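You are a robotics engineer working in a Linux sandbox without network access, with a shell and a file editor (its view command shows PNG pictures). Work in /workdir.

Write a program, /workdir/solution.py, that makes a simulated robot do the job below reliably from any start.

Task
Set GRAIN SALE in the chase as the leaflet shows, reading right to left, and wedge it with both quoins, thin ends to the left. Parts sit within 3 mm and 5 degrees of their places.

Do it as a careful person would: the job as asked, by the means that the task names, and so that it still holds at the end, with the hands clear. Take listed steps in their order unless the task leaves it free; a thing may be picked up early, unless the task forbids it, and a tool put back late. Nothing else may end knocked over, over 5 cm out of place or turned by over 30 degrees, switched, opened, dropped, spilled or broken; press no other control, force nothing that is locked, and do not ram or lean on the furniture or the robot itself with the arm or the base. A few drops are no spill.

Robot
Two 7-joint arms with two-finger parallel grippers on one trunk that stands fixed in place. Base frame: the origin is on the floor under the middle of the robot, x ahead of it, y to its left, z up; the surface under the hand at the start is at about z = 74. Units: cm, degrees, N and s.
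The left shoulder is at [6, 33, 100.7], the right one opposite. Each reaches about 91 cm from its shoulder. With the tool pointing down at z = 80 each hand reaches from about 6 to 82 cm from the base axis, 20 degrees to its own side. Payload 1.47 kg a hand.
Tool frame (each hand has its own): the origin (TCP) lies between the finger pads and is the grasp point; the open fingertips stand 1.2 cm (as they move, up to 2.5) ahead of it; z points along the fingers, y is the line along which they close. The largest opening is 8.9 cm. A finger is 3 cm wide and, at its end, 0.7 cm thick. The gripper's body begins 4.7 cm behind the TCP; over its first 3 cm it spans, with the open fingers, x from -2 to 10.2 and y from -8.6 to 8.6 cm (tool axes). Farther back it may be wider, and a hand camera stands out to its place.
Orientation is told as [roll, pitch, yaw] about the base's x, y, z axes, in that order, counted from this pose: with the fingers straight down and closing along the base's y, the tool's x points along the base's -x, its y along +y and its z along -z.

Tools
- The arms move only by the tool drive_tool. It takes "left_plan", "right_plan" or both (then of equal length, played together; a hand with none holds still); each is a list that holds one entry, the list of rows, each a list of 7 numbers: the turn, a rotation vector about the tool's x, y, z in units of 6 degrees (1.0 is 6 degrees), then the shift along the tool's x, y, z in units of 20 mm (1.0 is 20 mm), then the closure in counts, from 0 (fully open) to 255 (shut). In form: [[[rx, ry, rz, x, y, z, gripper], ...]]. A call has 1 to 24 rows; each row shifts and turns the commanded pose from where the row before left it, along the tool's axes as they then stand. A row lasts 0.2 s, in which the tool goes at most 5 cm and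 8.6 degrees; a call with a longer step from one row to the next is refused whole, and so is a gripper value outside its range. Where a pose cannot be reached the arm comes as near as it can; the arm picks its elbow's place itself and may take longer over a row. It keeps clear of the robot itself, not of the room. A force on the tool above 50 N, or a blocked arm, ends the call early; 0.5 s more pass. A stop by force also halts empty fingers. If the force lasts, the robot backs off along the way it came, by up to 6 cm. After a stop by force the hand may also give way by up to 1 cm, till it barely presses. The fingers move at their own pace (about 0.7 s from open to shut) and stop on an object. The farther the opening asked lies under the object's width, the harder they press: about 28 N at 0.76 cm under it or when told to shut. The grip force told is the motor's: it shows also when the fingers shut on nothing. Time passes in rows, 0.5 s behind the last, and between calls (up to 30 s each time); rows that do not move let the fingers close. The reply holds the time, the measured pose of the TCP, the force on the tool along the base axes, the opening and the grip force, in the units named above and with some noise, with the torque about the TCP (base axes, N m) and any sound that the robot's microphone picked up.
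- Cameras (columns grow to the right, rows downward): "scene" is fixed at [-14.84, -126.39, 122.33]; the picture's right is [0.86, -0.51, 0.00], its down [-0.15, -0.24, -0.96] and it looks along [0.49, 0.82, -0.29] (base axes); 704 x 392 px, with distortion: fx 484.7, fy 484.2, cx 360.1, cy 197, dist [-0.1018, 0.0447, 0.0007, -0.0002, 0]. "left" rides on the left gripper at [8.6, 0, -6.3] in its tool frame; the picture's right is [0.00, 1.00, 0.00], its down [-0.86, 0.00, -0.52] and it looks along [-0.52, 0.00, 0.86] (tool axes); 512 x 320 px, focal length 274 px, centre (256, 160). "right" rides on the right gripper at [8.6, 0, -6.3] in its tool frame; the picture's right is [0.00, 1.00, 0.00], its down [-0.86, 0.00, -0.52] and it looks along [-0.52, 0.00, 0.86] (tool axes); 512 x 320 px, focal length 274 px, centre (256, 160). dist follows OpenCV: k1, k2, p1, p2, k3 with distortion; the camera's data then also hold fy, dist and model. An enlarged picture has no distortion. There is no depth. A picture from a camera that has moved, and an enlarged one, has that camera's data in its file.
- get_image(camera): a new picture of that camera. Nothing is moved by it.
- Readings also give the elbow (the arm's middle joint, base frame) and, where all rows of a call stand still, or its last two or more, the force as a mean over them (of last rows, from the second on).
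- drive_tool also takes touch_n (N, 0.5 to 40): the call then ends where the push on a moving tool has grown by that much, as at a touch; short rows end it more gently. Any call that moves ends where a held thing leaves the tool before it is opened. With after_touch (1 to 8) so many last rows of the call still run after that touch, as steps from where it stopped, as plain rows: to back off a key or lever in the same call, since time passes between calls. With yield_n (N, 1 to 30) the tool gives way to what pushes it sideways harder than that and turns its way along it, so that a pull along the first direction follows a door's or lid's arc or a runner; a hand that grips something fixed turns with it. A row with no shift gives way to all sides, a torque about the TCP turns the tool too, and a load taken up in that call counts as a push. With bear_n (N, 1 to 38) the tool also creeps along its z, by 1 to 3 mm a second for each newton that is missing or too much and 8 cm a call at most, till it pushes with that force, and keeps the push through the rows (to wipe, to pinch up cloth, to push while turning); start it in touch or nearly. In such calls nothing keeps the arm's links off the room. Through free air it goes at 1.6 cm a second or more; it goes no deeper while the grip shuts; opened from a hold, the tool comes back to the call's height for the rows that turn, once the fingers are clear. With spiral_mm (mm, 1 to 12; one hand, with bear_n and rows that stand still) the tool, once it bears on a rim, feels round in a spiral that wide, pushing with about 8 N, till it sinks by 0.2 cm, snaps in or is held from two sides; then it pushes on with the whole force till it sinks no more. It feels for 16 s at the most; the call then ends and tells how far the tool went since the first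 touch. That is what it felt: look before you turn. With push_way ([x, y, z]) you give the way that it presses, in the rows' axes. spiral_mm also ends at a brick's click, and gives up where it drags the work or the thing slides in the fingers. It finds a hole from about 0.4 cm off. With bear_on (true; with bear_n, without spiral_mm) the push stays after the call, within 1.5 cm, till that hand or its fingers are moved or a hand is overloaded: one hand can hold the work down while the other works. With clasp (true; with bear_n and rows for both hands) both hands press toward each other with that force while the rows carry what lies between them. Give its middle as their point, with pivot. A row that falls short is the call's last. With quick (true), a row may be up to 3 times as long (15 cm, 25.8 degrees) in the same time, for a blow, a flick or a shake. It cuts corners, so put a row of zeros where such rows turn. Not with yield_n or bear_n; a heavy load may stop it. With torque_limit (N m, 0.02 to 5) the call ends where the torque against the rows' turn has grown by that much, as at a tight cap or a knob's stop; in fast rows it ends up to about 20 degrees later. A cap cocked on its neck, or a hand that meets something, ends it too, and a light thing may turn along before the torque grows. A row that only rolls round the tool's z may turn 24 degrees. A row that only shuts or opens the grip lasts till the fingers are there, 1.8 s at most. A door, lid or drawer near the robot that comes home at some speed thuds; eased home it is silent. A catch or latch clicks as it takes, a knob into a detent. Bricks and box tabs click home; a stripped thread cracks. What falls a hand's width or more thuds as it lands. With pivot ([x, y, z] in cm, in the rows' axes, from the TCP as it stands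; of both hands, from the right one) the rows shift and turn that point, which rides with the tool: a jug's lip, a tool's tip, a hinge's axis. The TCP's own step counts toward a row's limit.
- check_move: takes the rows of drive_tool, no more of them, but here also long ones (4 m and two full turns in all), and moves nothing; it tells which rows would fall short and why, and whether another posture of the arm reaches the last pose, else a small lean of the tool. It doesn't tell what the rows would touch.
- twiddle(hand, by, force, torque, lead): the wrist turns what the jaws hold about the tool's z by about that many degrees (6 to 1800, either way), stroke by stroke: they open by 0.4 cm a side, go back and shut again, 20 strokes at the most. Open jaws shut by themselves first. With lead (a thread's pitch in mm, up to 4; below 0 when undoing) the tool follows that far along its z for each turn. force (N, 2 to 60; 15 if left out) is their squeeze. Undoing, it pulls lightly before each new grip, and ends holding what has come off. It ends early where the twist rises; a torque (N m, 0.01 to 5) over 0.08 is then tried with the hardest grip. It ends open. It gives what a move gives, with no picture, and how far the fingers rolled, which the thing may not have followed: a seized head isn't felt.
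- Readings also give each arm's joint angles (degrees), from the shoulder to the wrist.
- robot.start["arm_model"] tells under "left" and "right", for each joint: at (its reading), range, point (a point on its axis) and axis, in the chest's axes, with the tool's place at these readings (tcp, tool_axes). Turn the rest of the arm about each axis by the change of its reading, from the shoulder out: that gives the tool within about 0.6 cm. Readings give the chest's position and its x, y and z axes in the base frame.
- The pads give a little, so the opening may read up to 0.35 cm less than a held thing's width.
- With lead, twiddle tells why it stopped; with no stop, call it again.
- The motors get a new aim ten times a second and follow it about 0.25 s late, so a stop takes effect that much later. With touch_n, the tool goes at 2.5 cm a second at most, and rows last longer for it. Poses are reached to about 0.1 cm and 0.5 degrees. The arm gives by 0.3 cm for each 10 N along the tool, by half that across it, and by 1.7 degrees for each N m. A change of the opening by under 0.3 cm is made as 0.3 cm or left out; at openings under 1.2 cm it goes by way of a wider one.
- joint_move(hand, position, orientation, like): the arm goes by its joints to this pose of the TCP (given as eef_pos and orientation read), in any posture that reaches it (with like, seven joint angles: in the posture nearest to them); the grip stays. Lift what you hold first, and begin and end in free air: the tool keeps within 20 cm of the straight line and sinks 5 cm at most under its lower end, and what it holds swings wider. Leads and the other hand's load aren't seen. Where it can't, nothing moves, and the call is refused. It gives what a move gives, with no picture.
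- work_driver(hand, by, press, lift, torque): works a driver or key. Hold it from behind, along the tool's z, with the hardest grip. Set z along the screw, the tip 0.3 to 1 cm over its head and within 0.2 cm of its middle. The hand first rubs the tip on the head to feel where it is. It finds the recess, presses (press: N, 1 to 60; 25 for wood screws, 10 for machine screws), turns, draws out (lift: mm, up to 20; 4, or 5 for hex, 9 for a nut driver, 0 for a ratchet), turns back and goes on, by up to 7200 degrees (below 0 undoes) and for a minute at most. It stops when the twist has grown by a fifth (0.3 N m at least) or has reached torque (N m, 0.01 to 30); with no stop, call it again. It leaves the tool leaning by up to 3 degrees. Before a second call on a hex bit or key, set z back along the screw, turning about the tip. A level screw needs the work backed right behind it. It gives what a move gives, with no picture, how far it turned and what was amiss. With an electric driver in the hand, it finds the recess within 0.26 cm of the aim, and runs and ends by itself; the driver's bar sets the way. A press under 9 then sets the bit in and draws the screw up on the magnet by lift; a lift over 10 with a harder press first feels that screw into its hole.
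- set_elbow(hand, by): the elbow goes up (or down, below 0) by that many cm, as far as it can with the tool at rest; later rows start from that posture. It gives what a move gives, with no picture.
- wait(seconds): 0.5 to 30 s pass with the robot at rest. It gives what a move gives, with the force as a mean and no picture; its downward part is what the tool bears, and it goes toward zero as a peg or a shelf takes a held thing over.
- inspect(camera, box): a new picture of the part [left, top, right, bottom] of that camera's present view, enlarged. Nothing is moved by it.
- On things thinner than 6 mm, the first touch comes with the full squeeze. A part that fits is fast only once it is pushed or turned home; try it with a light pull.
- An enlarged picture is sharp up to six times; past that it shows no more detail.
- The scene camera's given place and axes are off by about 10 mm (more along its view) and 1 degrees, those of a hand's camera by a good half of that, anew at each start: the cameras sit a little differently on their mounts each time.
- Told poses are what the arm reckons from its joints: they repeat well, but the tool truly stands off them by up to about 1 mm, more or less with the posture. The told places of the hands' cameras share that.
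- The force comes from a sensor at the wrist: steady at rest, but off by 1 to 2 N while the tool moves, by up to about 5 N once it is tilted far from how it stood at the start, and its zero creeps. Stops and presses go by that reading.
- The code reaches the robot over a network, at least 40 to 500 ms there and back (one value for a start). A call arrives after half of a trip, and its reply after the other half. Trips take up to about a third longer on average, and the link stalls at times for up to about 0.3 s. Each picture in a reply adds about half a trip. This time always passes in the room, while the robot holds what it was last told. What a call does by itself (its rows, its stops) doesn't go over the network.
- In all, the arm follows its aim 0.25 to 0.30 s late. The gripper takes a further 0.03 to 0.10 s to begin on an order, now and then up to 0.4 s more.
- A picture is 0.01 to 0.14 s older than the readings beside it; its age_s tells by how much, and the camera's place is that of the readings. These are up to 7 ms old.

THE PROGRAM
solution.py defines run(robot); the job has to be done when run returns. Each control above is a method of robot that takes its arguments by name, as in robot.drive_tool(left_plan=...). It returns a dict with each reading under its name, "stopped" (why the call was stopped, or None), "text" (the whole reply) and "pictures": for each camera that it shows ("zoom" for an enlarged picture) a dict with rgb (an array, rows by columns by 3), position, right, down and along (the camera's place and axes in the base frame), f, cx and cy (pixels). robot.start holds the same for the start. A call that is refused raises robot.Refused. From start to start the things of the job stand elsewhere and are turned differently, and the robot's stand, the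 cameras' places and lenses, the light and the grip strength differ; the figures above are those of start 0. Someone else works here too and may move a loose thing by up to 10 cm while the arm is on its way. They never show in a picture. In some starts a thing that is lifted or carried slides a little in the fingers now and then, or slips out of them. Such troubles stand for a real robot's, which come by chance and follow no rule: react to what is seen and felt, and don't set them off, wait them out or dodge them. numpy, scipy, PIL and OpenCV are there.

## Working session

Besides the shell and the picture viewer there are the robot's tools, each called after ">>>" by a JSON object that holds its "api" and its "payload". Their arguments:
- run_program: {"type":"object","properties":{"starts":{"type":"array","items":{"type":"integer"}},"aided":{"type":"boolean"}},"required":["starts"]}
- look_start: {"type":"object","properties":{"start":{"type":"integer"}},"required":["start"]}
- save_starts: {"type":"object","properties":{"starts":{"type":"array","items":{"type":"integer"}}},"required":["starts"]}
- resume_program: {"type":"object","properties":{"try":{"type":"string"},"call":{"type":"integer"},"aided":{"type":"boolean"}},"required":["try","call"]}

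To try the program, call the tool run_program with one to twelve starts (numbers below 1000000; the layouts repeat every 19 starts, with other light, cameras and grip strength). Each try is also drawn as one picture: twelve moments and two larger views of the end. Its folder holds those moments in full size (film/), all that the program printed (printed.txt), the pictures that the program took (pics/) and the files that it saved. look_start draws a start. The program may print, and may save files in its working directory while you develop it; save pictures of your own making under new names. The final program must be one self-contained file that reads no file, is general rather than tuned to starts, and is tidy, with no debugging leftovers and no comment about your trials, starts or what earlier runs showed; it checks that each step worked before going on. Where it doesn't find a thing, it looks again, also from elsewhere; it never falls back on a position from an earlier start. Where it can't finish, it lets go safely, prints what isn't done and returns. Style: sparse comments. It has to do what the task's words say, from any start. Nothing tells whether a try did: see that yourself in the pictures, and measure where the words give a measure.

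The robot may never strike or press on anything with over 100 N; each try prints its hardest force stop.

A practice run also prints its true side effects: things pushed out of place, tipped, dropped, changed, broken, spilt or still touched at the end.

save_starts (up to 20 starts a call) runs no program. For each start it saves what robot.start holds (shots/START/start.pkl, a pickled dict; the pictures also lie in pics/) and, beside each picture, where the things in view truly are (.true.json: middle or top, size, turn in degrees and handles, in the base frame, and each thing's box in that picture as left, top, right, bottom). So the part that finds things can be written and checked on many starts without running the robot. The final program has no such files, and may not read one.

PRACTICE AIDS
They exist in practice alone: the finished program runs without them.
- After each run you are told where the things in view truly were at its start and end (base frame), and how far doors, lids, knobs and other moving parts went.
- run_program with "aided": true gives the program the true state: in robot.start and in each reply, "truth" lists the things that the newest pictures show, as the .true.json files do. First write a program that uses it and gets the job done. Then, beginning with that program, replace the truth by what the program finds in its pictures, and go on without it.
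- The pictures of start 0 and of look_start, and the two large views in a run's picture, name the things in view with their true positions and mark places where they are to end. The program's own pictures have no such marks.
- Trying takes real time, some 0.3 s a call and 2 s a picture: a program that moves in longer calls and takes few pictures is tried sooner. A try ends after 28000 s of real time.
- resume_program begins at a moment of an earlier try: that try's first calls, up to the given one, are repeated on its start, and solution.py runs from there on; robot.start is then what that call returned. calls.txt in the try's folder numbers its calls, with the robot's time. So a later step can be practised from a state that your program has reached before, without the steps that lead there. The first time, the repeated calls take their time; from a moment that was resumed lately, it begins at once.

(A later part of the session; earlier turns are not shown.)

```bash
cd /workdir; cat > dev/sheet.py <<'E'
import pickle,sys,numpy as np,cv2
L,T=pickle.load(open(sys.argv[1]+'/log.pkl','rb'))
idx=[int(a) for a in sys.argv[2].split(',')]
cols=int(sys.argv[3]) if len(sys.argv)>3 else 3
ims=[]
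for i in idx:
    im=np.ascontiguousarray(L[i].get('draw',L[i]['rgb'])).copy(); cv2.putText(im,f"{i} {L[i]['tag']}",(4,14),0,.45,(255,0,255),1); ims.append(im)
while len(ims)%cols: ims.append(ims[0]*0)
cv2.imwrite('/tmp/a.png',np.vstack([np.hstack(ims[i:i+cols]) for i in range(0,len(ims),cols)])[...,::-1])
E
python3 dev/sheet.py runs/007_start17 0,1,2,17,18,19,3,5,7,9,13,26; ls /tmp/*.png
```

```text
/tmp/a.png
/tmp/b.png
/tmp/m0.png
/tmp/m12.png
/tmp/m18.png
/tmp/m6.png
```

View /tmp/a.png

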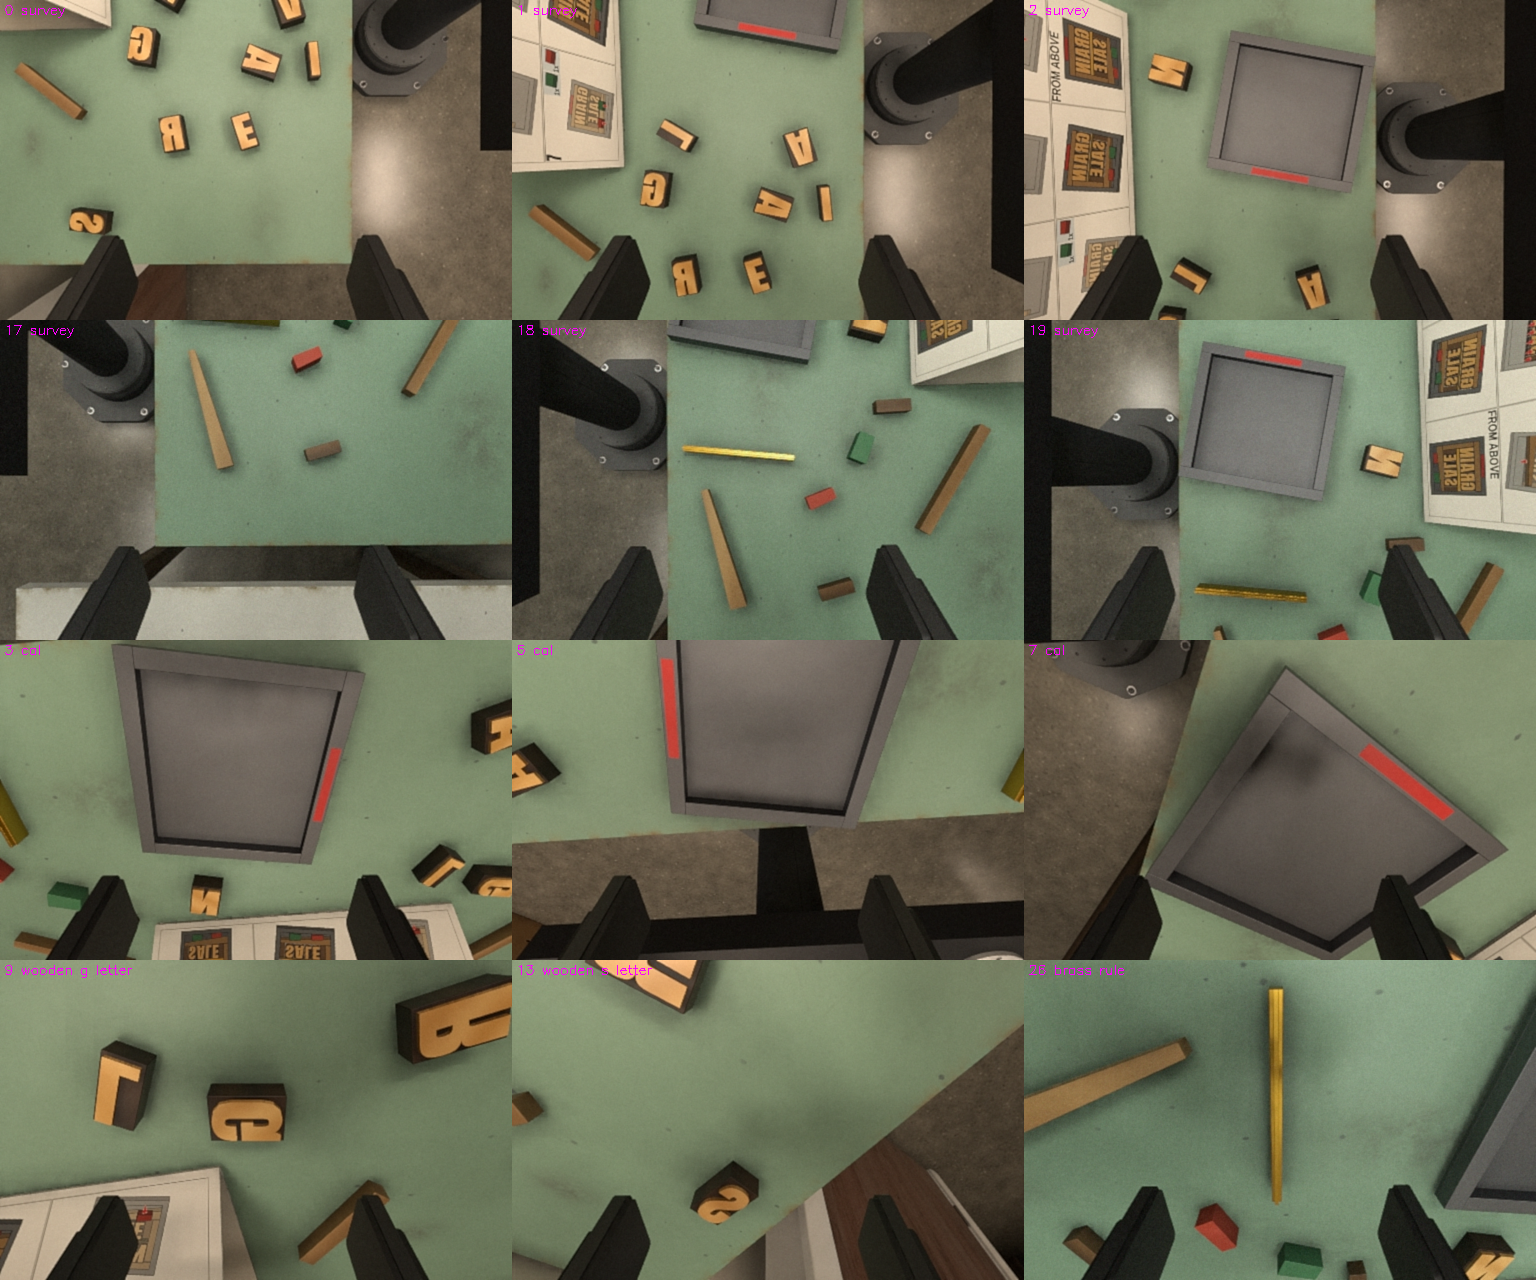

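```bash
cd /workdir; ls runs/002_start1 runs/002_start1/pics runs/003_start0 runs/003_start0/pics | head -80; cat rect.py | head -40; cat lay.py
```

```text
runs/002_start1:
pics

runs/002_start1/pics:
000_left.json
000_left.png
000_right.json
000_right.png
000_scene.json
000_scene.png

runs/003_start0:
calls.txt
film
film.png
pics
printed.txt
solution.py

runs/003_start0/pics:
000_left.json
000_left.png
000_right.json
000_right.png
000_scene.json
000_scene.png
002_right.json
002_right.png
003_zoom.json
003_zoom.png
004_zoom.json
004_zoom.png
005_zoom.json
005_zoom.png
import cv2,numpy as np
from scipy.ndimage import map_coordinates as mc
im=cv2.imread('runs/004_start0/z6.png').astype(np.float32)
src=np.float32([[170,36],[952,26],[941,758],[167,767]])/2.5-0.3
S=50
dst=np.float32([[0,0],[20.5,0],[20.5,19.4],[0,19.4]])*S+50
H=cv2.getPerspectiveTransform(src,dst)
o=cv2.warpPerspective(im,H,(1125,1070),flags=cv2.INTER_CUBIC)
cv2.imwrite('/tmp/a.png',o)
g=o.sum(2)
from scipy.signal import find_peaks
def prof(p,name):
    pk,_=find_peaks(-p,prominence=25)
    out=[]
    for k in pk:
        d=(p[k-1]-p[k+1])/(2*(p[k-1]-2*p[k]+p[k+1]))
        out.append(round((k+d-50)/S,3))
    print(name,out)
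for v in (2.3,5.5,11.5,14.5,17.0,17.5):
    prof(g[int(v*S+50)-6:int(v*S+50)+7].mean(0),f'row {v}')
for u in (1.8,2.3,4.3,5,6,7,9.5,10.5,12.5,14,15.5,17,18,18.7):
    prof(g[:,int(u*S+50)-3:int(u*S+50)+4].mean(1),f'col {u}')
import json,pickle,numpy as np
for s in range(19):
    th={}
    best=None
    for c in ['scene','left','right']:
        d=json.load(open(f'shots/{s}/pics/000_{c}.true.json'))
        if best is None or len(d['things'])>len(best): best=d['things']
    st=pickle.load(open(f'shots/{s}/start.pkl','rb'))
    print('==',s,len(best),st['left_eef_pos'],st['right_eef_pos'],st['left_orientation'],st['right_orientation'],st['pictures']['scene']['position'], st['chest position'])
    print('   ',' | '.join(f"{t['name'].replace('wooden ','').replace(' letter','').replace(' furniture stick','')} {t['centre']} {t['yaw']}" + (f" {t['size']}" if s<3 else '') for t in best))
```

View /workdir/runs/004_start0/z6.png

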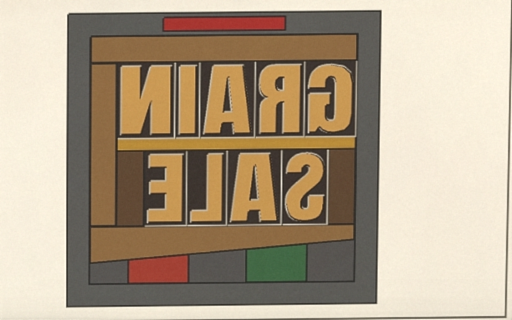

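```bash
cd /workdir; python3 lay.py | grep == ; python3 -c "
import pickle,pprint
st=pickle.load(open('shots/0/start.pkl','rb'))
pprint.pprint(st['arm_model'],width=200)
print([k for k in st])
"; ls runs/004_start0
```

```text
== 0 16 [37.73, 10.47, 106.89] [40.13, -23.04, 104.85] [0.1, -0.1, 0.1] [0.0, -0.1, 0.0] [ -14.84 -126.39  122.33] [0.02, 0.01, 100.69]
== 1 16 [48.16, 23.1, 100.42] [49.76, -18.98, 98.02] [0.0, -0.1, 0.0] [0.0, 0.0, 0.0] [ -6.69 -88.34 229.64] [-0.0, -0.01, 100.71]
== 2 16 [41.07, 35.77, 108.9] [46.26, -0.18, 107.26] [-0.1, 0.0, -0.1] [0.0, 0.0, 0.0] [ 15.13 -66.49 147.58] [0.01, 0.02, 100.71]
== 3 16 [43.0, 17.15, 102.91] [42.82, -17.49, 100.63] [0.0, 0.0, 0.1] [0.1, 0.0, 0.0] [   0.73 -108.83  218.32] [-0.0, 0.01, 100.69]
== 4 16 [45.52, 24.33, 103.06] [44.42, -12.93, 103.37] [0.0, 0.0, 0.0] [0.0, 0.0, 0.0] [ 15.85 -67.75 150.46] [-0.0, -0.01, 100.7]
== 5 16 [41.42, 20.65, 106.27] [44.59, -12.53, 103.5] [0.0, 0.0, 0.0] [0.0, 0.0, 0.0] [ 24.41  73.77 144.21] [0.0, 0.01, 100.71]
== 6 16 [41.74, 19.93, 108.57] [43.29, -16.45, 106.69] [0.0, 0.0, 0.0] [-0.1, 0.0, -0.1] [  2.63  76.63 142.18] [-0.01, -0.01, 100.71]
== 7 16 [37.87, 26.49, 107.85] [44.14, -13.96, 98.25] [0.0, 0.0, 0.0] [0.0, 0.0, 0.0] [ 12.4  -95.73 172.91] [-0.0, 0.02, 100.69]
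== 8 16 [40.51, 22.37, 108.82] [43.23, -16.58, 102.27] [0.0, 0.0, 0.0] [0.0, 0.0, 0.1] [  6.2   74.75 116.49] [-0.0, -0.02, 100.7]
== 9 16 [40.77, 21.96, 107.1] [45.52, -8.31, 99.3] [0.1, 0.0, 0.1] [0.0, 0.0, 0.1] [ 28.04 -74.82 141.73] [-0.01, -0.01, 100.69]
== 10 16 [40.59, 34.68, 106.65] [46.28, -0.05, 100.51] [0.0, 0.0, 0.0] [0.0, 0.0, 0.0] [ 20.97 -20.78 185.72] [-0.01, 0.0, 100.69]
== 11 16 [40.59, 35.16, 105.71] [38.5, -6.97, 107.19] [0.0, -0.1, 0.0] [0.0, 0.0, 0.0] [ 13.73 -95.03 170.83] [-0.01, 0.0, 100.7]
== 12 16 [44.17, 26.74, 99.57] [44.4, -13.02, 104.42] [-0.1, 0.0, 0.1] [0.0, 0.0, 0.1] [ 10.74 -73.87 152.69] [-0.0, 0.01, 100.69]
== 13 16 [40.49, 22.46, 108.52] [49.06, -6.51, 104.45] [0.0, -0.1, 0.1] [0.0, 0.0, 0.1] [ -0.4   68.5  200.48] [-0.02, 0.0, 100.72]
== 14 16 [39.62, 23.9, 106.04] [44.5, -12.48, 98.12] [0.0, 0.0, -0.1] [0.0, 0.0, 0.2] [ -0.    75.61 145.43] [0.01, -0.0, 100.7]
== 15 16 [48.4, 42.95, 100.89] [39.13, -2.55, 107.49] [0.0, 0.0, -0.1] [0.0, 0.1, -0.2] [   1.83 -109.55  203.1 ] [0.01, -0.0, 100.7]
== 16 16 [40.91, 21.62, 103.99] [42.23, -19.08, 101.55] [0.0, 0.0, 0.0] [-0.1, 0.0, 0.1] [ 20.17  -9.12 185.85] [-0.0, 0.01, 100.7]
== 17 16 [41.72, 20.04, 101.72] [44.16, -14.06, 103.28] [0.0, 0.0, 0.0] [0.0, -0.1, 0.0] [  -5.13 -109.38  124.22] [0.01, -0.0, 100.69]
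== 18 16 [41.8, 31.28, 105.23] [38.5, -7.26, 105.31] [-0.1, 0.1, 0.1] [0.0, 0.0, 0.1] [ 15.54 -94.45 177.38] [0.01, -0.0, 100.7]
{'left': {'at': [44.02, -17.6, -7.27, 117.99, -2.31, 79.48, -142.45],
          'axis': [[0.0, 0.0, -1.0], [0.6949, 0.7191, 0.0], [0.2174, -0.2101, -0.9532], [0.6026, 0.7971, -0.0382], [-0.7801, 0.5985, 0.1824], [0.6089, 0.7932, 0.0013], [-0.0009, -0.001, 1.0]],
          'point': [[6.0, 33.0, 0.0], [6.0, 33.0, 0.0], [-0.37, 39.16, 27.93], [3.66, 36.18, 29.5], [31.68, 15.06, 30.87], [31.68, 15.06, 30.87], [37.72, 10.45, 21.17]],
          'range': [[-175.0, 175.0], [-116.0, 118.0], [-175.0, 175.0], [-3.0, 181.0], [-175.0, 175.0], [-95.0, 178.0], [-175.0, 175.0]],
          'slides': [False, False, False, False, False, False, False],
          'tcp': [37.73, 10.46, 6.19],
          'tool_axes': [[-1.0, -0.0007, -0.0009], [-0.0007, 1.0, 0.001], [0.0009, 0.001, -1.0]]},
 'right': {'at': [76.69, -38.05, -44.79, 125.5, -25.94, 84.15, -138.48],
           'axis': [[0.0, 0.0, 1.0], [-0.9731, 0.2302, 0.0], [-0.1419, -0.5998, 0.7875], [-0.5629, 0.7033, 0.4342], [0.7453, 0.659, -0.1012], [-0.6625, 0.749, -0.0011], [0.0012, -0.0004, -1.0]],
           'point': [[6.0, -33.0, 0.0], [6.0, -33.0, 0.0], [1.84, -50.57, 23.07], [6.12, -48.57, 25.37], [34.41, -28.07, 28.84], [34.41, -28.07, 28.84], [40.12, -23.03, 19.14]],
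           'range': [[-175.0, 175.0], [-116.0, 118.0], [-175.0, 175.0], [-3.0, 181.0], [-175.0, 175.0], [-95.0, 178.0], [-175.0, 175.0]],
           'slides': [False, False, False, False, False, False, False],
           'tcp': [40.14, -23.04, 4.16],
           'tool_axes': [[-1.0, 0.0005, -0.0012], [0.0005, 1.0, -0.0004], [0.0012, -0.0004, -1.0]]}}
['stopped', 'text', 'time', 'left_eef_pos', 'left_orientation', 'left_wrist_force', 'left_ft_torque', 'left_gripper_width', 'left_gripper_force', 'left_joint angles', 'left_elbow', 'right_eef_pos', 'right_orientation', 'right_wrist_force', 'right_ft_torque', 'right_gripper_width', 'right_gripper_force', 'right_joint angles', 'right_elbow', 'chest position', 'chest axes', 'pictures', 'arm_model']
calls.txt
film
film.png
pics
printed.txt
solution.py
z0.png
z1.png
z2.png
z3.png
z4.png
z5.png
z6.png
z7.png
z8.png
z9.png
```

```bash
cd /workdir; cat > dev/far.py <<'E'
import json,numpy as np
for s in range(19):
    th=[]
    for c in ['scene','left','right']:
        for t in json.load(open(f'shots/{s}/pics/000_{c}.true.json'))['things']:
            if not any(u['centre']==t['centre'] for u in th): th.append(t)
    out=[]
    for t in th:
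        p=np.array(t['centre'][:2]); d=[np.linalg.norm(p-[6,33*k]) for k in (1,-1)]
        k=(1,-1)[int(np.argmin(d))]; az=np.degrees(np.arctan2(p[1]-33*k,p[0]-6))
        nm=t['name'].replace('wooden ','').replace(' letter','').replace(' furniture stick','')
        ly=t['yaw']+(0 if t['size'][0]>t['size'][1] else 90)
        rel=abs((ly-az+90)%180-90)
        if 'chase' in nm: out.append(f"chase {p} yaw {t['yaw']} dL {d[0]:.0f} dR {d[1]:.0f} ||")
        elif min(d)>70: out.append(f"{nm} {min(d):.0f}{'LR'[k<0]} long-axis-off-radial {rel:.0f};")
    print(s,*out)
E
python3 dev/far.py
```

```text
0 chase [48.9 -8.6] yaw -87.0 dL 60 dR 49 ||
1 chase [64.5 -3.7] yaw -101.0 dL 69 dR 65 || brass rule 84R long-axis-off-radial 17; i 75L long-axis-off-radial 27; a 72L long-axis-off-radial 61; l 83L long-axis-off-radial 43;
2 chase [45.2 10.9] yaw -44.0 dL 45 dR 59 ||
3 chase [64.9 -5.2] yaw -98.0 dL 70 dR 65 || long 72R long-axis-off-radial 11; g 75L long-axis-off-radial 79;
4 chase [61.1 -0.5] yaw -172.0 dL 64 dR 64 || short 71L long-axis-off-radial 63; r 77L long-axis-off-radial 62;
5 chase [58.7  3. ] yaw -90.0 dL 61 dR 64 || short 71L long-axis-off-radial 34;
6 chase [63.7 -2. ] yaw -90.0 dL 67 dR 66 || a 73L long-axis-off-radial 85;
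7 chase [55.  -1.6] yaw 0.0 dL 60 dR 58 || n 70L long-axis-off-radial 88;
8 chase [48.1 -8.3] yaw -89.0 dL 59 dR 49 ||
9 chase [59.5  1.1] yaw -78.0 dL 62 dR 63 || long 75R long-axis-off-radial 31; short 71L long-axis-off-radial 13; i 79L long-axis-off-radial 30;
10 chase [53.7  8. ] yaw -90.0 dL 54 dR 63 ||
11 chase [63.6 10.9] yaw -180.0 dL 62 dR 72 || l 72L long-axis-off-radial 10;
12 chase [61.5 -8.6] yaw -91.0 dL 69 dR 61 ||
13 chase [57.1  1.1] yaw -169.0 dL 60 dR 61 ||
14 chase [48.8  2. ] yaw -90.0 dL 53 dR 55 ||
15 chase [65.3 11.1] yaw 78.0 dL 63 dR 74 || brass rule 71R long-axis-off-radial 49; r 76L long-axis-off-radial 84; s 74L long-axis-off-radial 32;
16 chase [50.9 -5.8] yaw -97.0 dL 59 dR 52 ||
17 chase [52.7  1. ] yaw -10.0 dL 57 dR 58 || long 76R long-axis-off-radial 55; short 78L long-axis-off-radial 42; s 75L long-axis-off-radial 26;
18 chase [57.9  3.8] yaw -116.0 dL 60 dR 64 || short 80L long-axis-off-radial 22; n 80L long-axis-off-radial 86; blank quad 70R long-axis-off-radial 89;
```

```bash
cd /workdir; cat > dev/s1_model.py <<'E'
"""Set GRAIN SALE in the chase and wedge it. Lengths in cm, angles in degrees."""
import cv2
import numpy as np
from scipy.spatial.transform import Rotation

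TABLE = 74.0
FLOOR, WALL = 0.7, 2.0
INNER_X, INNER_Y = 8.75, 8.2
TYPE_HIGH, SHOULDER, SPACE_HIGH, QUOIN_HIGH = 2.33, 2.1, 1.6, 2.1
TAPER = 1.4 / 17.4

# Block width and mirrored face outline (x, y pairs in 0.1 mm) of each letter.
FACES = {
    "G": (3.4, ["-71 221 -126 181 -144 133 -149 74 -33 72 -28 132 -5 147 22 138 30 119 29 -116"
                " 8 -146 -21 -143 -32 -124 -33 -43 -2 -41 -3 36 -148 37 -149 -224 -101 -225"
                " -80 -190 -54 -212 -17 -226 22 -230 91 -215 135 -168 148 -102 150 105 134 172"
                " 83 216 5 230"]),
    "R": (3.2, ["138 -229 138 228 -61 228 -100 215 -125 188 -139 133 -139 80 -126 36 -89 11"
                " -118 -8 -130 -38 -131 -228 -20 -229 -19 -41 -9 -25 24 -22 25 -228",
                "22 145 22 60 -14 62 -27 82 -27 125 -14 143"]),
    "A": (3.6, ["159 -229 102 229 -103 229 -159 -229 -47 -229 -37 -156 34 -156 43 -229",
                "-27 -81 0 149 26 -81"]),
    "I": (1.6, ["59 -230 59 230 -59 230 -59 -230"]),
    "N": (3.8, ["-168 229 -168 -228 -34 -228 34 -11 35 -228 168 -228 168 228 27 228 -34 21"
                " -34 229"]),
    "L": (2.6, ["-109 -229 107 -229 107 229 1 229 0 -150 -109 -150"]),
    "E": (2.8, ["117 -229 117 229 -112 229 -112 140 -1 140 -1 54 -107 54 -107 -33 0 -33"
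                " 0 -138 -119 -138 -119 -229"]),
    "S": (3.0, ["44 227 -35 227 -72 215 -98 194 -122 139 -126 95 -21 95 -19 130 -5 144 24 137"
                " 25 113 11 91 -74 19 -100 -8 -127 -63 -127 -136 -102 -194 -46 -226 30 -228"
                " 74 -216 114 -178 127 -138 127 -56 25 -56 23 -126 11 -144 -17 -141 -23 -91"
                " -13 -67 6 -45 70 7 105 41 125 80 127 143 116 177 80 213"]),
}


def wrap(angle):
    return (angle + 180) % 360 - 180


def unit(v):
    return v / np.maximum(np.linalg.norm(v, axis=-1, keepdims=True), 1e-9)


def rigid(shift=(0, 0, 0), turn=(0, 0, 0)):
    pose = np.eye(4)
    pose[:3, :3] = Rotation.from_rotvec(np.radians(turn)).as_matrix()
    pose[:3, 3] = shift
    return pose


def flat(x, y, z, yaw=0.0):
    return rigid((x, y, z), (0, 0, yaw))


def moved(pose, points):
    return np.asarray(points, float) @ pose[:3, :3].T + pose[:3, 3]


def yaw_of(pose):
    return np.degrees(np.arctan2(pose[1, 0], pose[0, 0]))


def turn_of(pose):
    return Rotation.from_matrix(pose[:3, :3]).as_rotvec(degrees=True)


def box(x0, x1, y0, y1):
    return np.array([[x0, y0], [x1, y0], [x1, y1], [x0, y1]], float)


def at_height(outline, z):
    return np.c_[outline, np.full(len(outline), z)]


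def outward(outline):
    along = unit(np.roll(outline, -1, 0) - outline)
    return np.c_[along[:, 1], -along[:, 0], np.zeros(len(along))]


def solid(outline, low, high):
    """Bounding planes of an upright four-sided prism; inside, planes @ (p, 1) < 0."""
    normals = np.vstack([outward(outline), [[0, 0, 1], [0, 0, -1]]])
    return np.c_[normals, np.r_[-(normals[:4, :2] * outline).sum(1), -high, low]]


class Shape:
    """Sample points on a thing's edges, and the solids that hide things behind it."""

    def __init__(self, outline, height, spacing):
        self.outline, self.height, self.spacing = outline, height, spacing
        self.size = np.ptp(outline, axis=0)
        self.corners = np.vstack([at_height(outline, 0), at_height(outline, height)])
        self.samples = np.zeros((0, 14))
        self.solids = []
        self.face = []

    def edge(self, a, b, face1, face2, sign):
        length = np.linalg.norm(b - a)
        count = max(1, round(length / self.spacing))
        points = a + (b - a) * ((np.arange(count) + 0.5) / count)[:, None]
        rest = np.r_[(b - a) / length, face1, face2, sign, len(self.samples)]
        self.samples = np.vstack([self.samples, np.c_[points, np.tile(rest, (count, 1))]])

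    def ring(self, outline, z, up=1, sign=0):
        """sign: 1 where the inside is the brighter side, -1 where it is the darker."""
        points = at_height(outline, z)
        for a, b, normal in zip(points, np.roll(points, -1, 0), outward(outline)):
            self.edge(a, b, normal, (0, 0, up), sign)

    def prism(self, outline, low, high, sign=0):
        self.ring(outline, high, 1, sign)
        self.ring(outline, low, -1, sign)
        normals = outward(outline)
        for i, corner in enumerate(outline):
            self.edge(np.r_[corner, low], np.r_[corner, high], normals[i - 1], normals[i], sign)
        self.solids.append(solid(outline, low, high))


def block(outline, height):
    shape = Shape(np.array(outline, float), height, 0.3 if np.ptp(outline) > 6 else 0.2)
    shape.prism(shape.outline, 0, height)
    return shape


def letter(width, face):
    shape = Shape(box(-width / 2, width / 2, -2.5, 2.5), TYPE_HIGH, 0.2)
    shape.prism(shape.outline, 0, SHOULDER, -1)
    for i, text in enumerate(face):
        outline = np.array(text.split(), float).reshape(-1, 2) / 100
        if (cv2.contourArea(np.float32(outline), True) > 0) != (i == 0):
            outline = outline[::-1]
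        shape.ring(outline, TYPE_HIGH, 1, 1)
        shape.face.append(outline)
    return shape


def quoin(width):
    half = width / 2
    return block([[-2, -half], [2, -half], [2, half], [-2, half - 4 * TAPER]], QUOIN_HIGH)


def rule():
    shape = Shape(box(-7.85, 7.85, -0.4, 0.4), TYPE_HIGH, 0.3)
    shape.prism(shape.outline, 0, 2.05)
    return shape


def chase():
    x, y = INNER_X + 1.5, INNER_Y + 1.5
    shape = Shape(box(-x, x, -y, y), WALL, 0.4)
    shape.prism(shape.outline, 0, WALL)
    inner = box(-INNER_X, INNER_X, -INNER_Y, INNER_Y)[::-1]
    shape.ring(inner, WALL)
    shape.ring(inner, FLOOR)
    shape.ring(box(-4, 4, INNER_Y + 0.3, INNER_Y + 1.2), WALL + 0.02)
    walls = (box(-x, -INNER_X, -y, y), box(INNER_X, x, -y, y),
             box(-x, x, -y, -INNER_Y), box(-x, x, INNER_Y, y))
    shape.solids = [solid(wall, 0, WALL) for wall in walls] + [solid(shape.outline, 0, FLOOR)]
    return shape


# Each shape is given as it lies in the chase: x to the right, y toward the red mark.
SHAPES = {
    "chase": chase(),
    "long stick": block(box(-8.7, 8.7, -0.85, 0.85), SPACE_HIGH),
    "short stick": block(box(-0.85, 0.85, -5.35, 5.35), SPACE_HIGH),
    "rule": rule(),
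    "quad": block(box(-0.9, 0.9, -2.5, 2.5), SPACE_HIGH),
    "foot stick": block([[-8.7, -1.2], [8.7, 0.2], [8.7, 1.2], [-8.7, 1.2]], SPACE_HIGH),
    "red quoin": quoin(1.95),
    "green quoin": quoin(2.57),
    **{name: letter(*face) for name, face in FACES.items()},
}
SYMMETRIC = ("long stick", "short stick", "rule", "quad", "I")


def tip_length(opening):
    """How far the fingertips stand ahead of the TCP."""
    return np.sqrt(5.47 ** 2 - ((opening - 1.8) / 2) ** 2) - 2.93


E
cat > dev/s2_view.py <<'E'
class View:
    """A hand camera's picture; `mount` corrects the camera's told pose."""

    def __init__(self, picture, mount, tool, opening):
        rgb = np.asarray(picture["rgb"])
        self.f, self.centre = picture["f"], np.array([picture["cx"], picture["cy"]], float)
        self.rgb = cv2.GaussianBlur(rgb.astype(np.float32), (0, 0), 0.7)
        self.slopes = [cv2.Sobel(self.rgb, -1, dx, 1 - dx, scale=1 / 8) for dx in (1, 0)]
        self.told = np.eye(4)
        self.told[:3] = np.array([picture[k] for k in ("right", "down", "along", "position")]).T
        self.told[:3, :3] = Rotation.from_matrix(self.told[:3, :3]).as_matrix()
        self.pose = self.told @ mount
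        self.tool = tool
        tip, inner = tip_length(opening) + 0.1, opening / 2 - 0.05
        fingers = [solid(box(-1.65, 1.65, *sorted((side * inner, side * (inner + thick)))), -7, end)
                   for side in (1, -1) for thick, end in ((0.9, tip), (1.6, tip - 0.6), (3, -1))]
        self.fingers = np.array(fingers) @ np.linalg.inv(tool)

    def project(self, points):
        p = (points - self.pose[:3, 3]) @ self.pose[:3, :3]
        return p[:, :2] / np.maximum(p[:, 2:], 1e-3) * self.f + self.centre - 0.5

    def on_plane(self, pixels, z):
        rays = np.c_[(pixels + 0.5 - self.centre) / self.f, np.ones(len(pixels))]
        rays = rays @ self.pose[:3, :3].T
        return self.pose[:3, 3] + rays * (z - self.pose[2, 3]) / np.minimum(rays[:, 2:], -1e-3)

    def sees(self, points, things=()):
        """Which points are in the picture and hidden neither by a finger nor by a thing."""
        solids = np.concatenate([self.fingers] + [np.array(shape.solids) @ np.linalg.inv(pose)
                                                  for shape, pose in things])
        here = solids[..., :3] @ points.T + solids[..., 3:] + 0.02
        there = (solids @ self.pose[:, 3])[..., None] + 0.02
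        with np.errstate(divide="ignore", invalid="ignore"):
            cross = here / (here - there)
        enter = np.where(here > 0, np.where(there > 0, 2, cross), 0).max(1)
        leave = np.where(there > 0, np.where(here > 0, -1, cross), 1).min(1)
        pixels = self.project(points)
        inside = ((pixels > 3) & (pixels < np.array(self.rgb.shape[1::-1]) - 4)).all(1)
        return inside & ~(enter < leave).any(0)


def sample(image, pixels):
    return cv2.remap(image, np.float32(pixels), None, cv2.INTER_CUBIC,
                     borderMode=cv2.BORDER_REPLICATE)


class Edges:
    """The edge points of a shape that a view can show, to be matched with the picture."""

    def __init__(self, view, shape, pose, others=()):
        rows = shape.samples
        ray = moved(np.linalg.inv(pose), view.pose[:3, 3]) - rows[:, :3]
        outline = (ray * rows[:, 6:9]).sum(1) * (ray * rows[:, 9:12]).sum(1) < 0
        rows = rows[outline | (rows[:, 12] >= 0)]
        self.possible = len(rows)
        rows = rows[view.sees(moved(pose, rows[:, :3]), [(shape, pose), *others])]
        self.view, self.points, self.sign = view, rows[:, :3], rows[:, 12]
        here = self.pixels(pose)
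        along = unit(view.project(moved(pose, self.points + 0.05 * rows[:, 3:6])) - here)
        out = np.where(self.sign[:, None] > 0, rows[:, 6:9], rows[:, 6:9] + rows[:, 9:12])
        out = view.project(moved(pose, self.points + 0.05 * out)) - here
        self.normal = along[:, ::-1] * (1, -1)
        self.normal *= np.where((self.normal * out).sum(1, keepdims=True) < 0, -1, 1)
        near = np.abs(np.subtract.outer(*[np.arange(len(rows))] * 2)) <= 1
        self.blend = np.float32(near & np.equal.outer(rows[:, 13], rows[:, 13]))
        self.blend /= np.maximum(self.blend.sum(1, keepdims=True), 1)

    def pixels(self, pose):
        return self.view.project(moved(pose, self.points))

    def match(self, pose, reach):
        """Finds the picture's edge near each point, within about `reach` pixels."""
        here = self.pixels(pose)
        self.target, self.weight = here, np.zeros(len(here))
        if not len(here):
            return
        steps = np.arange(-1.5 * reach - 1, 1.5 * reach + 1.1, 0.5)
        line = here[:, None] + steps[:, None] * self.normal[:, None]
        slope = sum(sample(image, line) * self.normal[:, None, i:i + 1]
                    for i, image in enumerate(self.view.slopes))
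        slope = np.tensordot(self.blend, slope, 1)
        bright = -slope @ (1.0, 0.55, 0.15)
        power = np.where(self.sign[:, None] == 0, np.linalg.norm(slope, axis=2),
                         self.sign[:, None] * bright)
        left, mid, right = power[:, :-2], power[:, 1:-1], power[:, 2:]
        merit = np.sqrt(np.maximum(mid, 0)) * np.exp(-0.5 * (steps[1:-1] / reach) ** 2)
        merit *= (mid > left) & (mid >= right)
        best = np.arange(len(here)), merit.argmax(1)
        bend = np.minimum(left[best] - 2 * mid[best] + right[best], -1e-6)
        offset = steps[1:-1][best[1]] + np.clip(0.25 * (left[best] - right[best]) / bend, -0.5, 0.5)
        self.target = here + offset[:, None] * self.normal
        self.weight = np.clip((mid[best] - 2) / 6, 0, 1) * (merit[best] > 0)

    def misses(self, pose):
        return ((self.pixels(pose) - self.target) * self.normal).sum(1)


def refine(groups, place, count, reaches, spread=1.0):
    """Robust fit of `count` numbers; place(numbers) gives the pose for each group of edges."""
    numbers = np.zeros(count)
    prior = np.diag(np.ones(count) / np.square(spread))

    def misses(values):
        return np.concatenate([g.misses(pose) for g, pose in zip(groups, place(values))])

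    for reach in reaches:
        for group, pose in zip(groups, place(numbers)):
            group.match(pose, reach)
        strength = np.concatenate([group.weight for group in groups])
        miss = misses(numbers)
        slopes = np.array([misses(numbers + step) - miss for step in np.eye(count) * 0.01]).T * 100
        change = np.zeros(count)
        for scale in (reach, reach / 2, reach / 3):
            weight = strength / (1 + ((miss + slopes @ change) / scale) ** 2) ** 2
            change = -np.linalg.solve(slopes.T * weight @ slopes + prior,
                                      slopes.T * weight @ miss + prior @ numbers)
        numbers = numbers + change
    miss = misses(numbers)
    return numbers, strength * np.exp(-0.5 * (miss / 0.9) ** 2)


ON_TABLE = np.eye(6)[[0, 1, 5]] * (1, 1, 1, 1, 1, 10)
ANY_WAY = np.eye(6) * (1, 1, 1, 10, 10, 10)


def fit(views, shape, pose, others=(), reach=4.0, ways=ON_TABLE):
    """Moves a shape along `ways` (its own axes) onto the pictures' edges.

    Returns the pose, the share of its edges that were found, and how many points were seen.
    """
    for reaches in ((reach, reach, 0.7 * reach, 2.5), (2.0, 1.5, 1.5)):
        groups = [Edges(view, shape, pose, others) for view in views]
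        start = pose

        def place(numbers):
            return [start @ rigid(*np.split(numbers @ ways, 2))] * len(groups)

        numbers, found = refine(groups, place, len(ways), reaches)
        pose = place(numbers)[0]
    return pose, found.sum() / max(len(found), 1), len(found)


def calibrate(views, pose, others=()):
    """Fits the camera's mount and the chase's pose to views of the chase from all round."""
    shape, mount = SHAPES["chase"], np.linalg.inv(views[0].told) @ views[0].pose
    for reaches in ((6, 5, 4, 3), (2.5, 2, 1.5, 1.5)):
        groups = [Edges(view, shape, pose, others) for view in views]
        start, first = pose, mount

        def place(numbers):
            for view in views:
                view.pose = view.told @ first @ rigid(numbers[:3], numbers[3:6])
            return [start @ flat(numbers[6], numbers[7], 0, numbers[8])] * len(views)

        numbers, found = refine(groups, place, 9, reaches)
        pose, mount = place(numbers)[0], first @ rigid(numbers[:3], numbers[3:6])
    return mount, pose, found.mean()


E
cat > dev/tv.py <<'E'
import pickle,time,sys
exec(open('dev/s1_model.py').read()); exec(open('dev/s2_view.py').read())
import os
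if os.path.exists('dev/s3_find.py'): exec(open('dev/s3_find.py').read())
NAME={'steel chase':'chase','long furniture stick':'long stick','short furniture stick':'short stick','brass rule':'rule','blank quad':'quad','tapered foot stick':'foot stick'}
def kind(n): return NAME.get(n) or (n.split()[1].upper() if 'letter' in n else n)
def tpose(t): return flat(*t['centre'][:2],74,t['yaw'])
def mk(p,mount=np.eye(4)):
    tool=np.eye(4); tool[:3,:3]=p['R']; tool[:3,3]=p['tcp']
    v=View(p,mount,tool,p['w']); v.tag=p['tag']; v.raw=p['rgb']; return v
def draw(v,things,K=2,others=()):
    im=cv2.resize(np.asarray(v.raw),None,fx=K,fy=K,interpolation=cv2.INTER_CUBIC)
    for shape,pose in things:
        e=Edges(v,shape,pose,others); e.match(pose,1.5)
        good=e.weight*np.exp(-.5*(e.misses(pose)/.9)**2)
        for q,g in zip(e.pixels(pose),good):
            cv2.circle(im,tuple(np.int32(np.round(((q+.5)*K-.5)*16))),12,(0,255,255) if g>.5 else (255,0,255),-1,cv2.LINE_AA,4)
    return im
def sheet(ims,cols=2,name='/tmp/a.png'):
    ims=list(ims)
    while len(ims)%cols: ims.append(ims[0]*0)
    cv2.imwrite(name,np.vstack([np.hstack(ims[i:i+cols]) for i in range(0,len(ims),cols)])[...,::-1])
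E
cat > dev/t1.py <<'E'
exec(open('dev/tv.py').read())
np.set_printoptions(precision=3,suppress=True,linewidth=150)
M={}
for s in (0,1,15,17):
    L,T=pickle.load(open(f'runs/007_start{s}/log.pkl','rb'))
    for hand in('left','right'):
        V=[mk(p) for p in L if p['hand']==hand and p['tag']=='cal']
        t0=time.time()
        ps=[fit([v],SHAPES['chase'],tpose(T[0]),reach=10) for v in V]
        mount,pose,q=calibrate(V,tpose(T[0]))
        print(s,hand,'mount',mount[:3,3],turn_of(mount),'chase err',pose[:2,3]-T[0]['centre'][:2],round(wrap(yaw_of(pose)-T[0]['yaw']),2),round(q,2),round(time.time()-t0,2))
        for v in V:
            p,q,n=fit([v],SHAPES['chase'],pose); print('    ',p[:2,3]-pose[:2,3],round(wrap(yaw_of(p)-yaw_of(pose)),2),round(q,2),n)
        M[s,hand]=mount
        if s==17 and hand=='left': sheet([draw(v,[(SHAPES['chase'],pose)]) for v in V[1:]])
pickle.dump(M,open('dev/mounts.pkl','wb'))
E
python3 dev/t1.py
```

```text
0 left mount [-0.053  0.5    0.534] [ 0.377 -0.279  0.522] chase err [-0.054 -0.179] 0.11 0.82 0.3
     [ 0.032 -0.014] 0.07 0.83 546
     [-0.007  0.007] -0.0 0.86 413
     [-0.038  0.003] 0.07 0.88 347
     [0.016 0.024] -0.02 0.87 477
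     [-0.01   0.008] -0.05 0.76 493
0 right mount [-1.742  0.382  0.505] [ 0.633  3.529 -1.643] chase err [-0.105  0.044] 3.51 0.42 0.26
     [-0.283 -0.035] -0.03 0.43 574
     [ 0.002 -0.011] -0.78 0.5 409
     [ 0.069 -0.036] -0.86 0.42 346
     [-0.032  0.236] 0.03 0.41 484
     [-0.     0.004] 0.12 0.45 494
1 left mount [-0.117  1.07  -0.24 ] [ 1.847  0.357 -1.371] chase err [ 0.313 -0.257] 1.41 0.56 0.26
     [ 0.014 -0.002] 0.07 0.56 571
     [-0.032 -0.003] 0.22 0.62 378
     [0.04  0.238] 0.41 0.61 308
     [-0.171  0.031] -0.01 0.46 569
     [-0.015 -0.011] -0.12 0.54 415
1 right mount [0.169 0.156 0.465] [-0.254 -0.247 -0.242] chase err [ 0.092 -0.044] -0.82 0.87 0.27
     [-0.032  0.014] -0.02 0.86 561
     [-0.005 -0.016] 0.01 0.9 404
     [-0.01  0.  ] -0.01 0.95 342
     [ 0.003 -0.028] 0.04 0.88 486
     [ 0.004 -0.   ] 0.01 0.83 454
15 left mount [-0.443 -0.198  2.587] [-0.759  0.941 -0.911] chase err [-0.691  0.507] 0.87 0.64 0.12
     [0.01  0.006] 0.2 0.73 254
     [-0.015 -0.025] -0.08 0.64 199
     [-0.002 -0.017] -0.07 0.63 197
     [ 0.019 -0.001] 0.01 0.63 194
     [-0.008 -0.005] -0.06 0.64 191
15 right mount [ 0.039  0.193 -0.057] [ 0.62   0.317 -0.637] chase err [0.076 0.116] 0.32 0.79 0.25
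     [0.013 0.031] 0.01 0.82 585
     [-0.027  0.006] 0.14 0.88 333
     [-0.015 -0.001] -0.1 0.81 295
     [-0.001 -0.043] 0.03 0.83 579
     [-0.009 -0.004] 0.08 0.6 369
17 left mount [ 0.565 -0.627 -0.347] [-0.502  0.135  0.347] chase err [ 0.084 -0.078] -0.73 0.82 0.29
     [ 0.013 -0.012] -0.02 0.87 596
     [-0.02  -0.018] 0.04 0.85 421
     [-0.016  0.01 ] 0.01 0.91 403
     [ 0.012 -0.005] 0.1 0.83 557
     [-0.027 -0.079] -0.03 0.77 535
17 right mount [ 0.254 -0.225 -0.656] [ 0.454 -0.204  0.825] chase err [ 0.154 -0.092] -1.0 0.8 0.28
     [ 0.067 -0.015] -0.03 0.78 572
     [-0.008  0.026] 0.01 0.86 413
     [ 0.009 -0.008] 0.07 0.9 405
     [0.    0.006] -0.06 0.77 553
     [0.01  0.004] 0.02 0.76 526
```

```bash
cd /workdir; python3 - <<'E'
s=open('dev/s2_view.py').read()
a=s.index('    def match(self, pose, reach):'); b=s.index('    def misses(self, pose):')
s=s[:a]+'''    def profile(self, pose, steps):
        """Edge strength along each point's normal."""
        if not len(self.points):
            return np.zeros((0, len(steps)))
        line = self.pixels(pose)[:, None] + steps[:, None] * self.normal[:, None]
        slope = sum(sample(image, line) * self.normal[:, None, i:i + 1]
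                    for i, image in enumerate(self.view.slopes))
        slope = np.tensordot(self.blend, slope, 1)
        signed = self.sign[:, None] * (slope @ (-1.0, -0.55, -0.15))
        return np.where(self.sign[:, None] == 0, np.linalg.norm(slope, axis=2), signed.clip(0))

    def match(self, pose, reach):
        """Finds the picture's edge near each point, within about `reach` pixels."""
        steps = np.arange(-1.5 * reach - 1, 1.5 * reach + 1.1, 0.5)
        power = self.profile(pose, steps)
        left, mid, right = power[:, :-2], power[:, 1:-1], power[:, 2:]
        merit = np.sqrt(mid) * np.exp(-0.5 * (steps[1:-1] / reach) ** 2)
        merit *= (mid > left) & (mid >= right)
        best = np.arange(len(power)), merit.argmax(1)
        bend = np.minimum(left[best] - 2 * mid[best] + right[best], -1e-6)
        offset = steps[1:-1][best[1]] + np.clip(0.25 * (left[best] - right[best]) / bend, -0.5, 0.5)
        self.target = self.pixels(pose) + offset[:, None] * self.normal
        self.weight = np.clip((mid[best] - 2) / 6, 0, 1) * (merit[best] > 0)

'''+s[b:]
a=s.index('def refine(')
s=s[:a]+'''def refine(groups, place, count, reaches):
    """Robust fit of `count` numbers; place(numbers) gives the pose for each group of edges."""
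    numbers = np.zeros(count)

    def misses(values):
        return np.concatenate([g.misses(pose) for g, pose in zip(groups, place(values))])

    for reach, rematch in reaches:
        for group, pose in zip(groups, place(numbers) if rematch else ()):
            group.match(pose, reach)
        strength = np.concatenate([group.weight for group in groups])
        miss = misses(numbers)
        slopes = np.array([misses(numbers + step) - miss for step in np.eye(count) * 0.01]).T * 100
        change = np.zeros(count)
        for scale in (reach, reach / 2, reach / 3):
            weight = strength / (1 + ((miss + slopes @ change) / scale) ** 2) ** 2
            change = -np.linalg.solve(slopes.T * weight @ slopes + np.eye(count),
                                      slopes.T * weight @ miss + numbers)
        numbers = numbers + change
    return numbers, strength * np.exp(-0.5 * (misses(numbers) / 0.9) ** 2)


def ways(x=0, y=0, z=0, about_x=0, about_y=0, about_z=0):
    """The ways that a thing may be off, along its own axes, each as far as it may be."""
    rows = np.diag([x, y, z, about_x, about_y, about_z]).astype(float)
    return rows[rows.any(1)]


def nudged(pose, change):
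    return pose @ rigid(change[:3], change[3:])


def search(view, shape, pose, spans, others=()):
    """The pose on a grid around `pose` whose edges lie best on the picture's."""
    edges = Edges(view, shape, pose, others)
    if len(edges.points) < 10:
        return pose
    here = edges.pixels(pose)
    slopes = np.array([((edges.pixels(nudged(pose, span / 50)) - here) * edges.normal).sum(1) * 50
                       for span in spans])
    counts = np.clip(np.ceil(np.abs(slopes).max(1) / 3), 1, 10).astype(int)
    grid = np.meshgrid(*[np.linspace(-1, 1, 2 * count + 1) for count in counts])
    grid = np.reshape(grid, (len(spans), -1)).T
    far = int(np.abs(slopes).sum(0).max()) + 2
    power = edges.profile(pose, np.arange(-far, far + 1.0))
    power = cv2.dilate(power / (power + 8), np.ones((1, 3)))
    some = np.arange(0, len(power), 1 + len(power) // 200)
    score = power[some, np.rint(grid @ slopes[:, some] + far).astype(int)].mean(1)
    return nudged(pose, grid[np.argmax(score - 0.01 * (grid ** 2).sum(1))] @ spans)


def fit(views, shape, pose, spans, others=()):
    """Moves a shape onto the pictures' edges.

    Returns its pose, the share of the edge points in view that were found, and their number.
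    """
    pose = search(views[0], shape, pose, spans, others)
    for reaches in ((3.5, 3, 2.5), (2, 1.5, 1.5)):
        groups = [Edges(view, shape, pose, others) for view in views]
        start = pose

        def place(numbers):
            return [nudged(start, numbers @ spans)] * len(groups)

        numbers, found = refine(groups, place, len(spans), [(r, True) for r in reaches])
        pose = place(numbers)[0]
    return pose, found.sum() / max(len(found), 1), len(found)


def calibrate(views, pose):
    """Fits the camera's mount and the chase's pose to views of the chase from all round."""
    shape, groups = SHAPES["chase"], []
    mount = np.linalg.inv(views[0].told) @ views[0].pose
    for view in views:
        seeming = fit([view], shape, pose, ways(2.2, 2.2, 1.2, about_z=3))[0]
        seeming = fit([view], shape, seeming, ways(0.2, 0.2, 0.2, 1, 1, 0.5))[0]
        groups.append(Edges(view, shape, seeming))
        groups[-1].match(seeming, 1.5)

    def place(numbers):
        for view in views:
            view.pose = view.told @ nudged(mount, numbers[:6])
        return [pose @ flat(numbers[6], numbers[7], 0, numbers[8])] * len(views)

    stages = [(r, False) for r in (200, 30, 10, 5)] + [(r, True) for r in (2.5, 2, 1.5, 1.5)]
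    numbers, found = refine(groups, place, 9, stages)
    return nudged(mount, numbers[:6]), place(numbers)[0], found.mean()


'''
open('dev/s2_view.py','w').write(s)
E
cat > dev/t1.py <<'E'
exec(open('dev/tv.py').read())
np.set_printoptions(precision=3,suppress=True,linewidth=150)
M={}
rng=np.random.default_rng(0)
for s in (0,1,15,17):
    L,T=pickle.load(open(f'runs/007_start{s}/log.pkl','rb'))
    for hand in('left','right'):
      for base in (0,1):
        V=[mk(p) for p in L if p['hand']==hand and p['tag']=='cal']
        if base:
            rel=[np.linalg.inv(v.tool)@v.told for v in V]
            m=rel[0].copy(); m[:3,3]=np.mean([r[:3,3] for r in rel],0)
            for v in V: v.told[:3,3]=(v.tool@m)[:3,3]; v.pose=v.told.copy()
        t0=time.time()
        mount,pose,q=calibrate(V,tpose(T[0])@flat(*rng.uniform(-.7,.7,2),0,rng.uniform(-1,1)))
        print(s,hand,base,'mount',mount[:3,3],turn_of(mount),'chase err',pose[:2,3]-T[0]['centre'][:2],round(wrap(yaw_of(pose)-T[0]['yaw']),2),round(q,2),round(time.time()-t0,2))
        r=[fit([v],SHAPES['chase'],pose,ways(.3,.3,about_z=1)) for v in V]
        print('      ',np.array([np.linalg.norm(p[:2,3]-pose[:2,3]) for p,_,_ in r]),np.array([q for _,q,_ in r]))
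        if not base: M[s,hand]=mount
        if s==17 and hand=='left' and not base: sheet([draw(v,[(SHAPES['chase'],pose)]) for v in V[1:]])
pickle.dump(M,open('dev/mounts.pkl','wb'))
E
python3 dev/t1.py
```

```text
0 left 0 mount [-0.043  0.498  0.534] [ 0.374 -0.312  0.558] chase err [-0.056 -0.181] 0.06 0.82 0.89
       [0.034 0.01  0.037 0.03  0.014] [0.834 0.856 0.883 0.867 0.759]
0 left 1 mount [-0.088  0.48   0.522] [ 0.382 -0.066 -0.004] chase err [-0.006  0.019] 0.68 0.81 0.56
       [0.037 0.018 0.041 0.017 0.02 ] [0.83  0.854 0.881 0.864 0.744]
0 right 0 mount [-0.546  0.384 -0.002] [-0.708  0.047  0.617] chase err [-0.009 -0.125] -0.19 0.85 0.51
       [0.004 0.018 0.009 0.009 0.026] [0.866 0.912 0.901 0.886 0.733]
0 right 1 mount [-0.451  0.386 -0.007] [-0.728 -0.164  0.752] chase err [ 0.012 -0.045] -0.39 0.85 0.71
       [0.018 0.034 0.022 0.004 0.01 ] [0.866 0.913 0.9   0.883 0.728]
1 left 0 mount [ 0.014  0.33  -1.153] [-0.187 -0.143  0.325] chase err [ 0.12  -0.106] -0.3 0.83 0.55
       [0.026 0.018 0.029 0.042 0.021] [0.875 0.918 0.902 0.801 0.799]
1 left 1 mount [ 0.035  0.397 -1.202] [-0.019 -0.296  0.61 ] chase err [ 0.003 -0.08 ] -0.64 0.82 0.52
       [0.015 0.029 0.02  0.016 0.008] [0.841 0.92  0.841 0.796 0.812]
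1 right 0 mount [0.178 0.156 0.467] [-0.254 -0.274 -0.207] chase err [ 0.092 -0.047] -0.86 0.87 0.64
       [0.034 0.017 0.01  0.027 0.006] [0.863 0.899 0.947 0.875 0.833]
1 right 1 mount [0.192 0.175 0.47 ] [-0.221 -0.271 -0.206] chase err [ 0.027 -0.004] -0.86 0.88 0.48
       [0.008 0.018 0.01  0.015 0.004] [0.862 0.899 0.95  0.877 0.836]
15 left 0 mount [-0.382 -0.034  2.724] [-0.491  0.765 -0.416] chase err [-0.815  0.368] 0.35 0.77 0.32
       [0.007 0.013 0.004 0.03  0.015] [0.71  0.627 0.634 0.631 0.627]
15 left 1 mount [-0.451 -0.201  2.518] [-0.663  0.641 -0.228] chase err [-0.929  0.152] 0.07 0.75 0.28
       [0.008 0.059 0.011 0.047 0.009] [0.743 0.645 0.641 0.643 0.645]
15 right 0 mount [ 0.073  0.198 -0.056] [ 0.629  0.227 -0.513] chase err [0.091 0.093] 0.16 0.79 0.6
       [0.038 0.023 0.016 0.041 0.008] [0.821 0.882 0.812 0.83  0.606]
15 right 1 mount [ 0.082  0.189 -0.075] [ 0.624  0.198 -0.392] chase err [0.061 0.003] 0.04 0.79 0.56
       [0.043 0.024 0.029 0.026 0.006] [0.821 0.892 0.809 0.832 0.605]
17 left 0 mount [ 0.383 -0.717 -0.365] [-0.659  0.686 -0.479] chase err [ 0.113 -0.035] 0.27 0.84 0.61
       [0.015 0.029 0.017 0.01  0.006] [0.866 0.849 0.909 0.83  0.786]
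17 left 1 mount [ 0.482 -0.728 -0.372] [-0.653  0.368 -0.039] chase err [-0.005  0.004] -0.26 0.84 0.76
       [0.012 0.017 0.023 0.01  0.004] [0.868 0.853 0.91  0.83  0.791]
17 right 0 mount [ 0.245 -0.221 -0.668] [ 0.476 -0.164  0.749] chase err [ 0.152 -0.086] -0.92 0.8 0.57
       [0.058 0.034 0.017 0.001 0.005] [0.784 0.856 0.897 0.762 0.761]
17 right 1 mount [ 0.26  -0.196 -0.636] [ 0.485 -0.18   0.781] chase err [ 0.088 -0.032] -0.94 0.81 0.53
       [0.089 0.026 0.04  0.026 0.003] [0.783 0.865 0.899 0.797 0.76 ]
```

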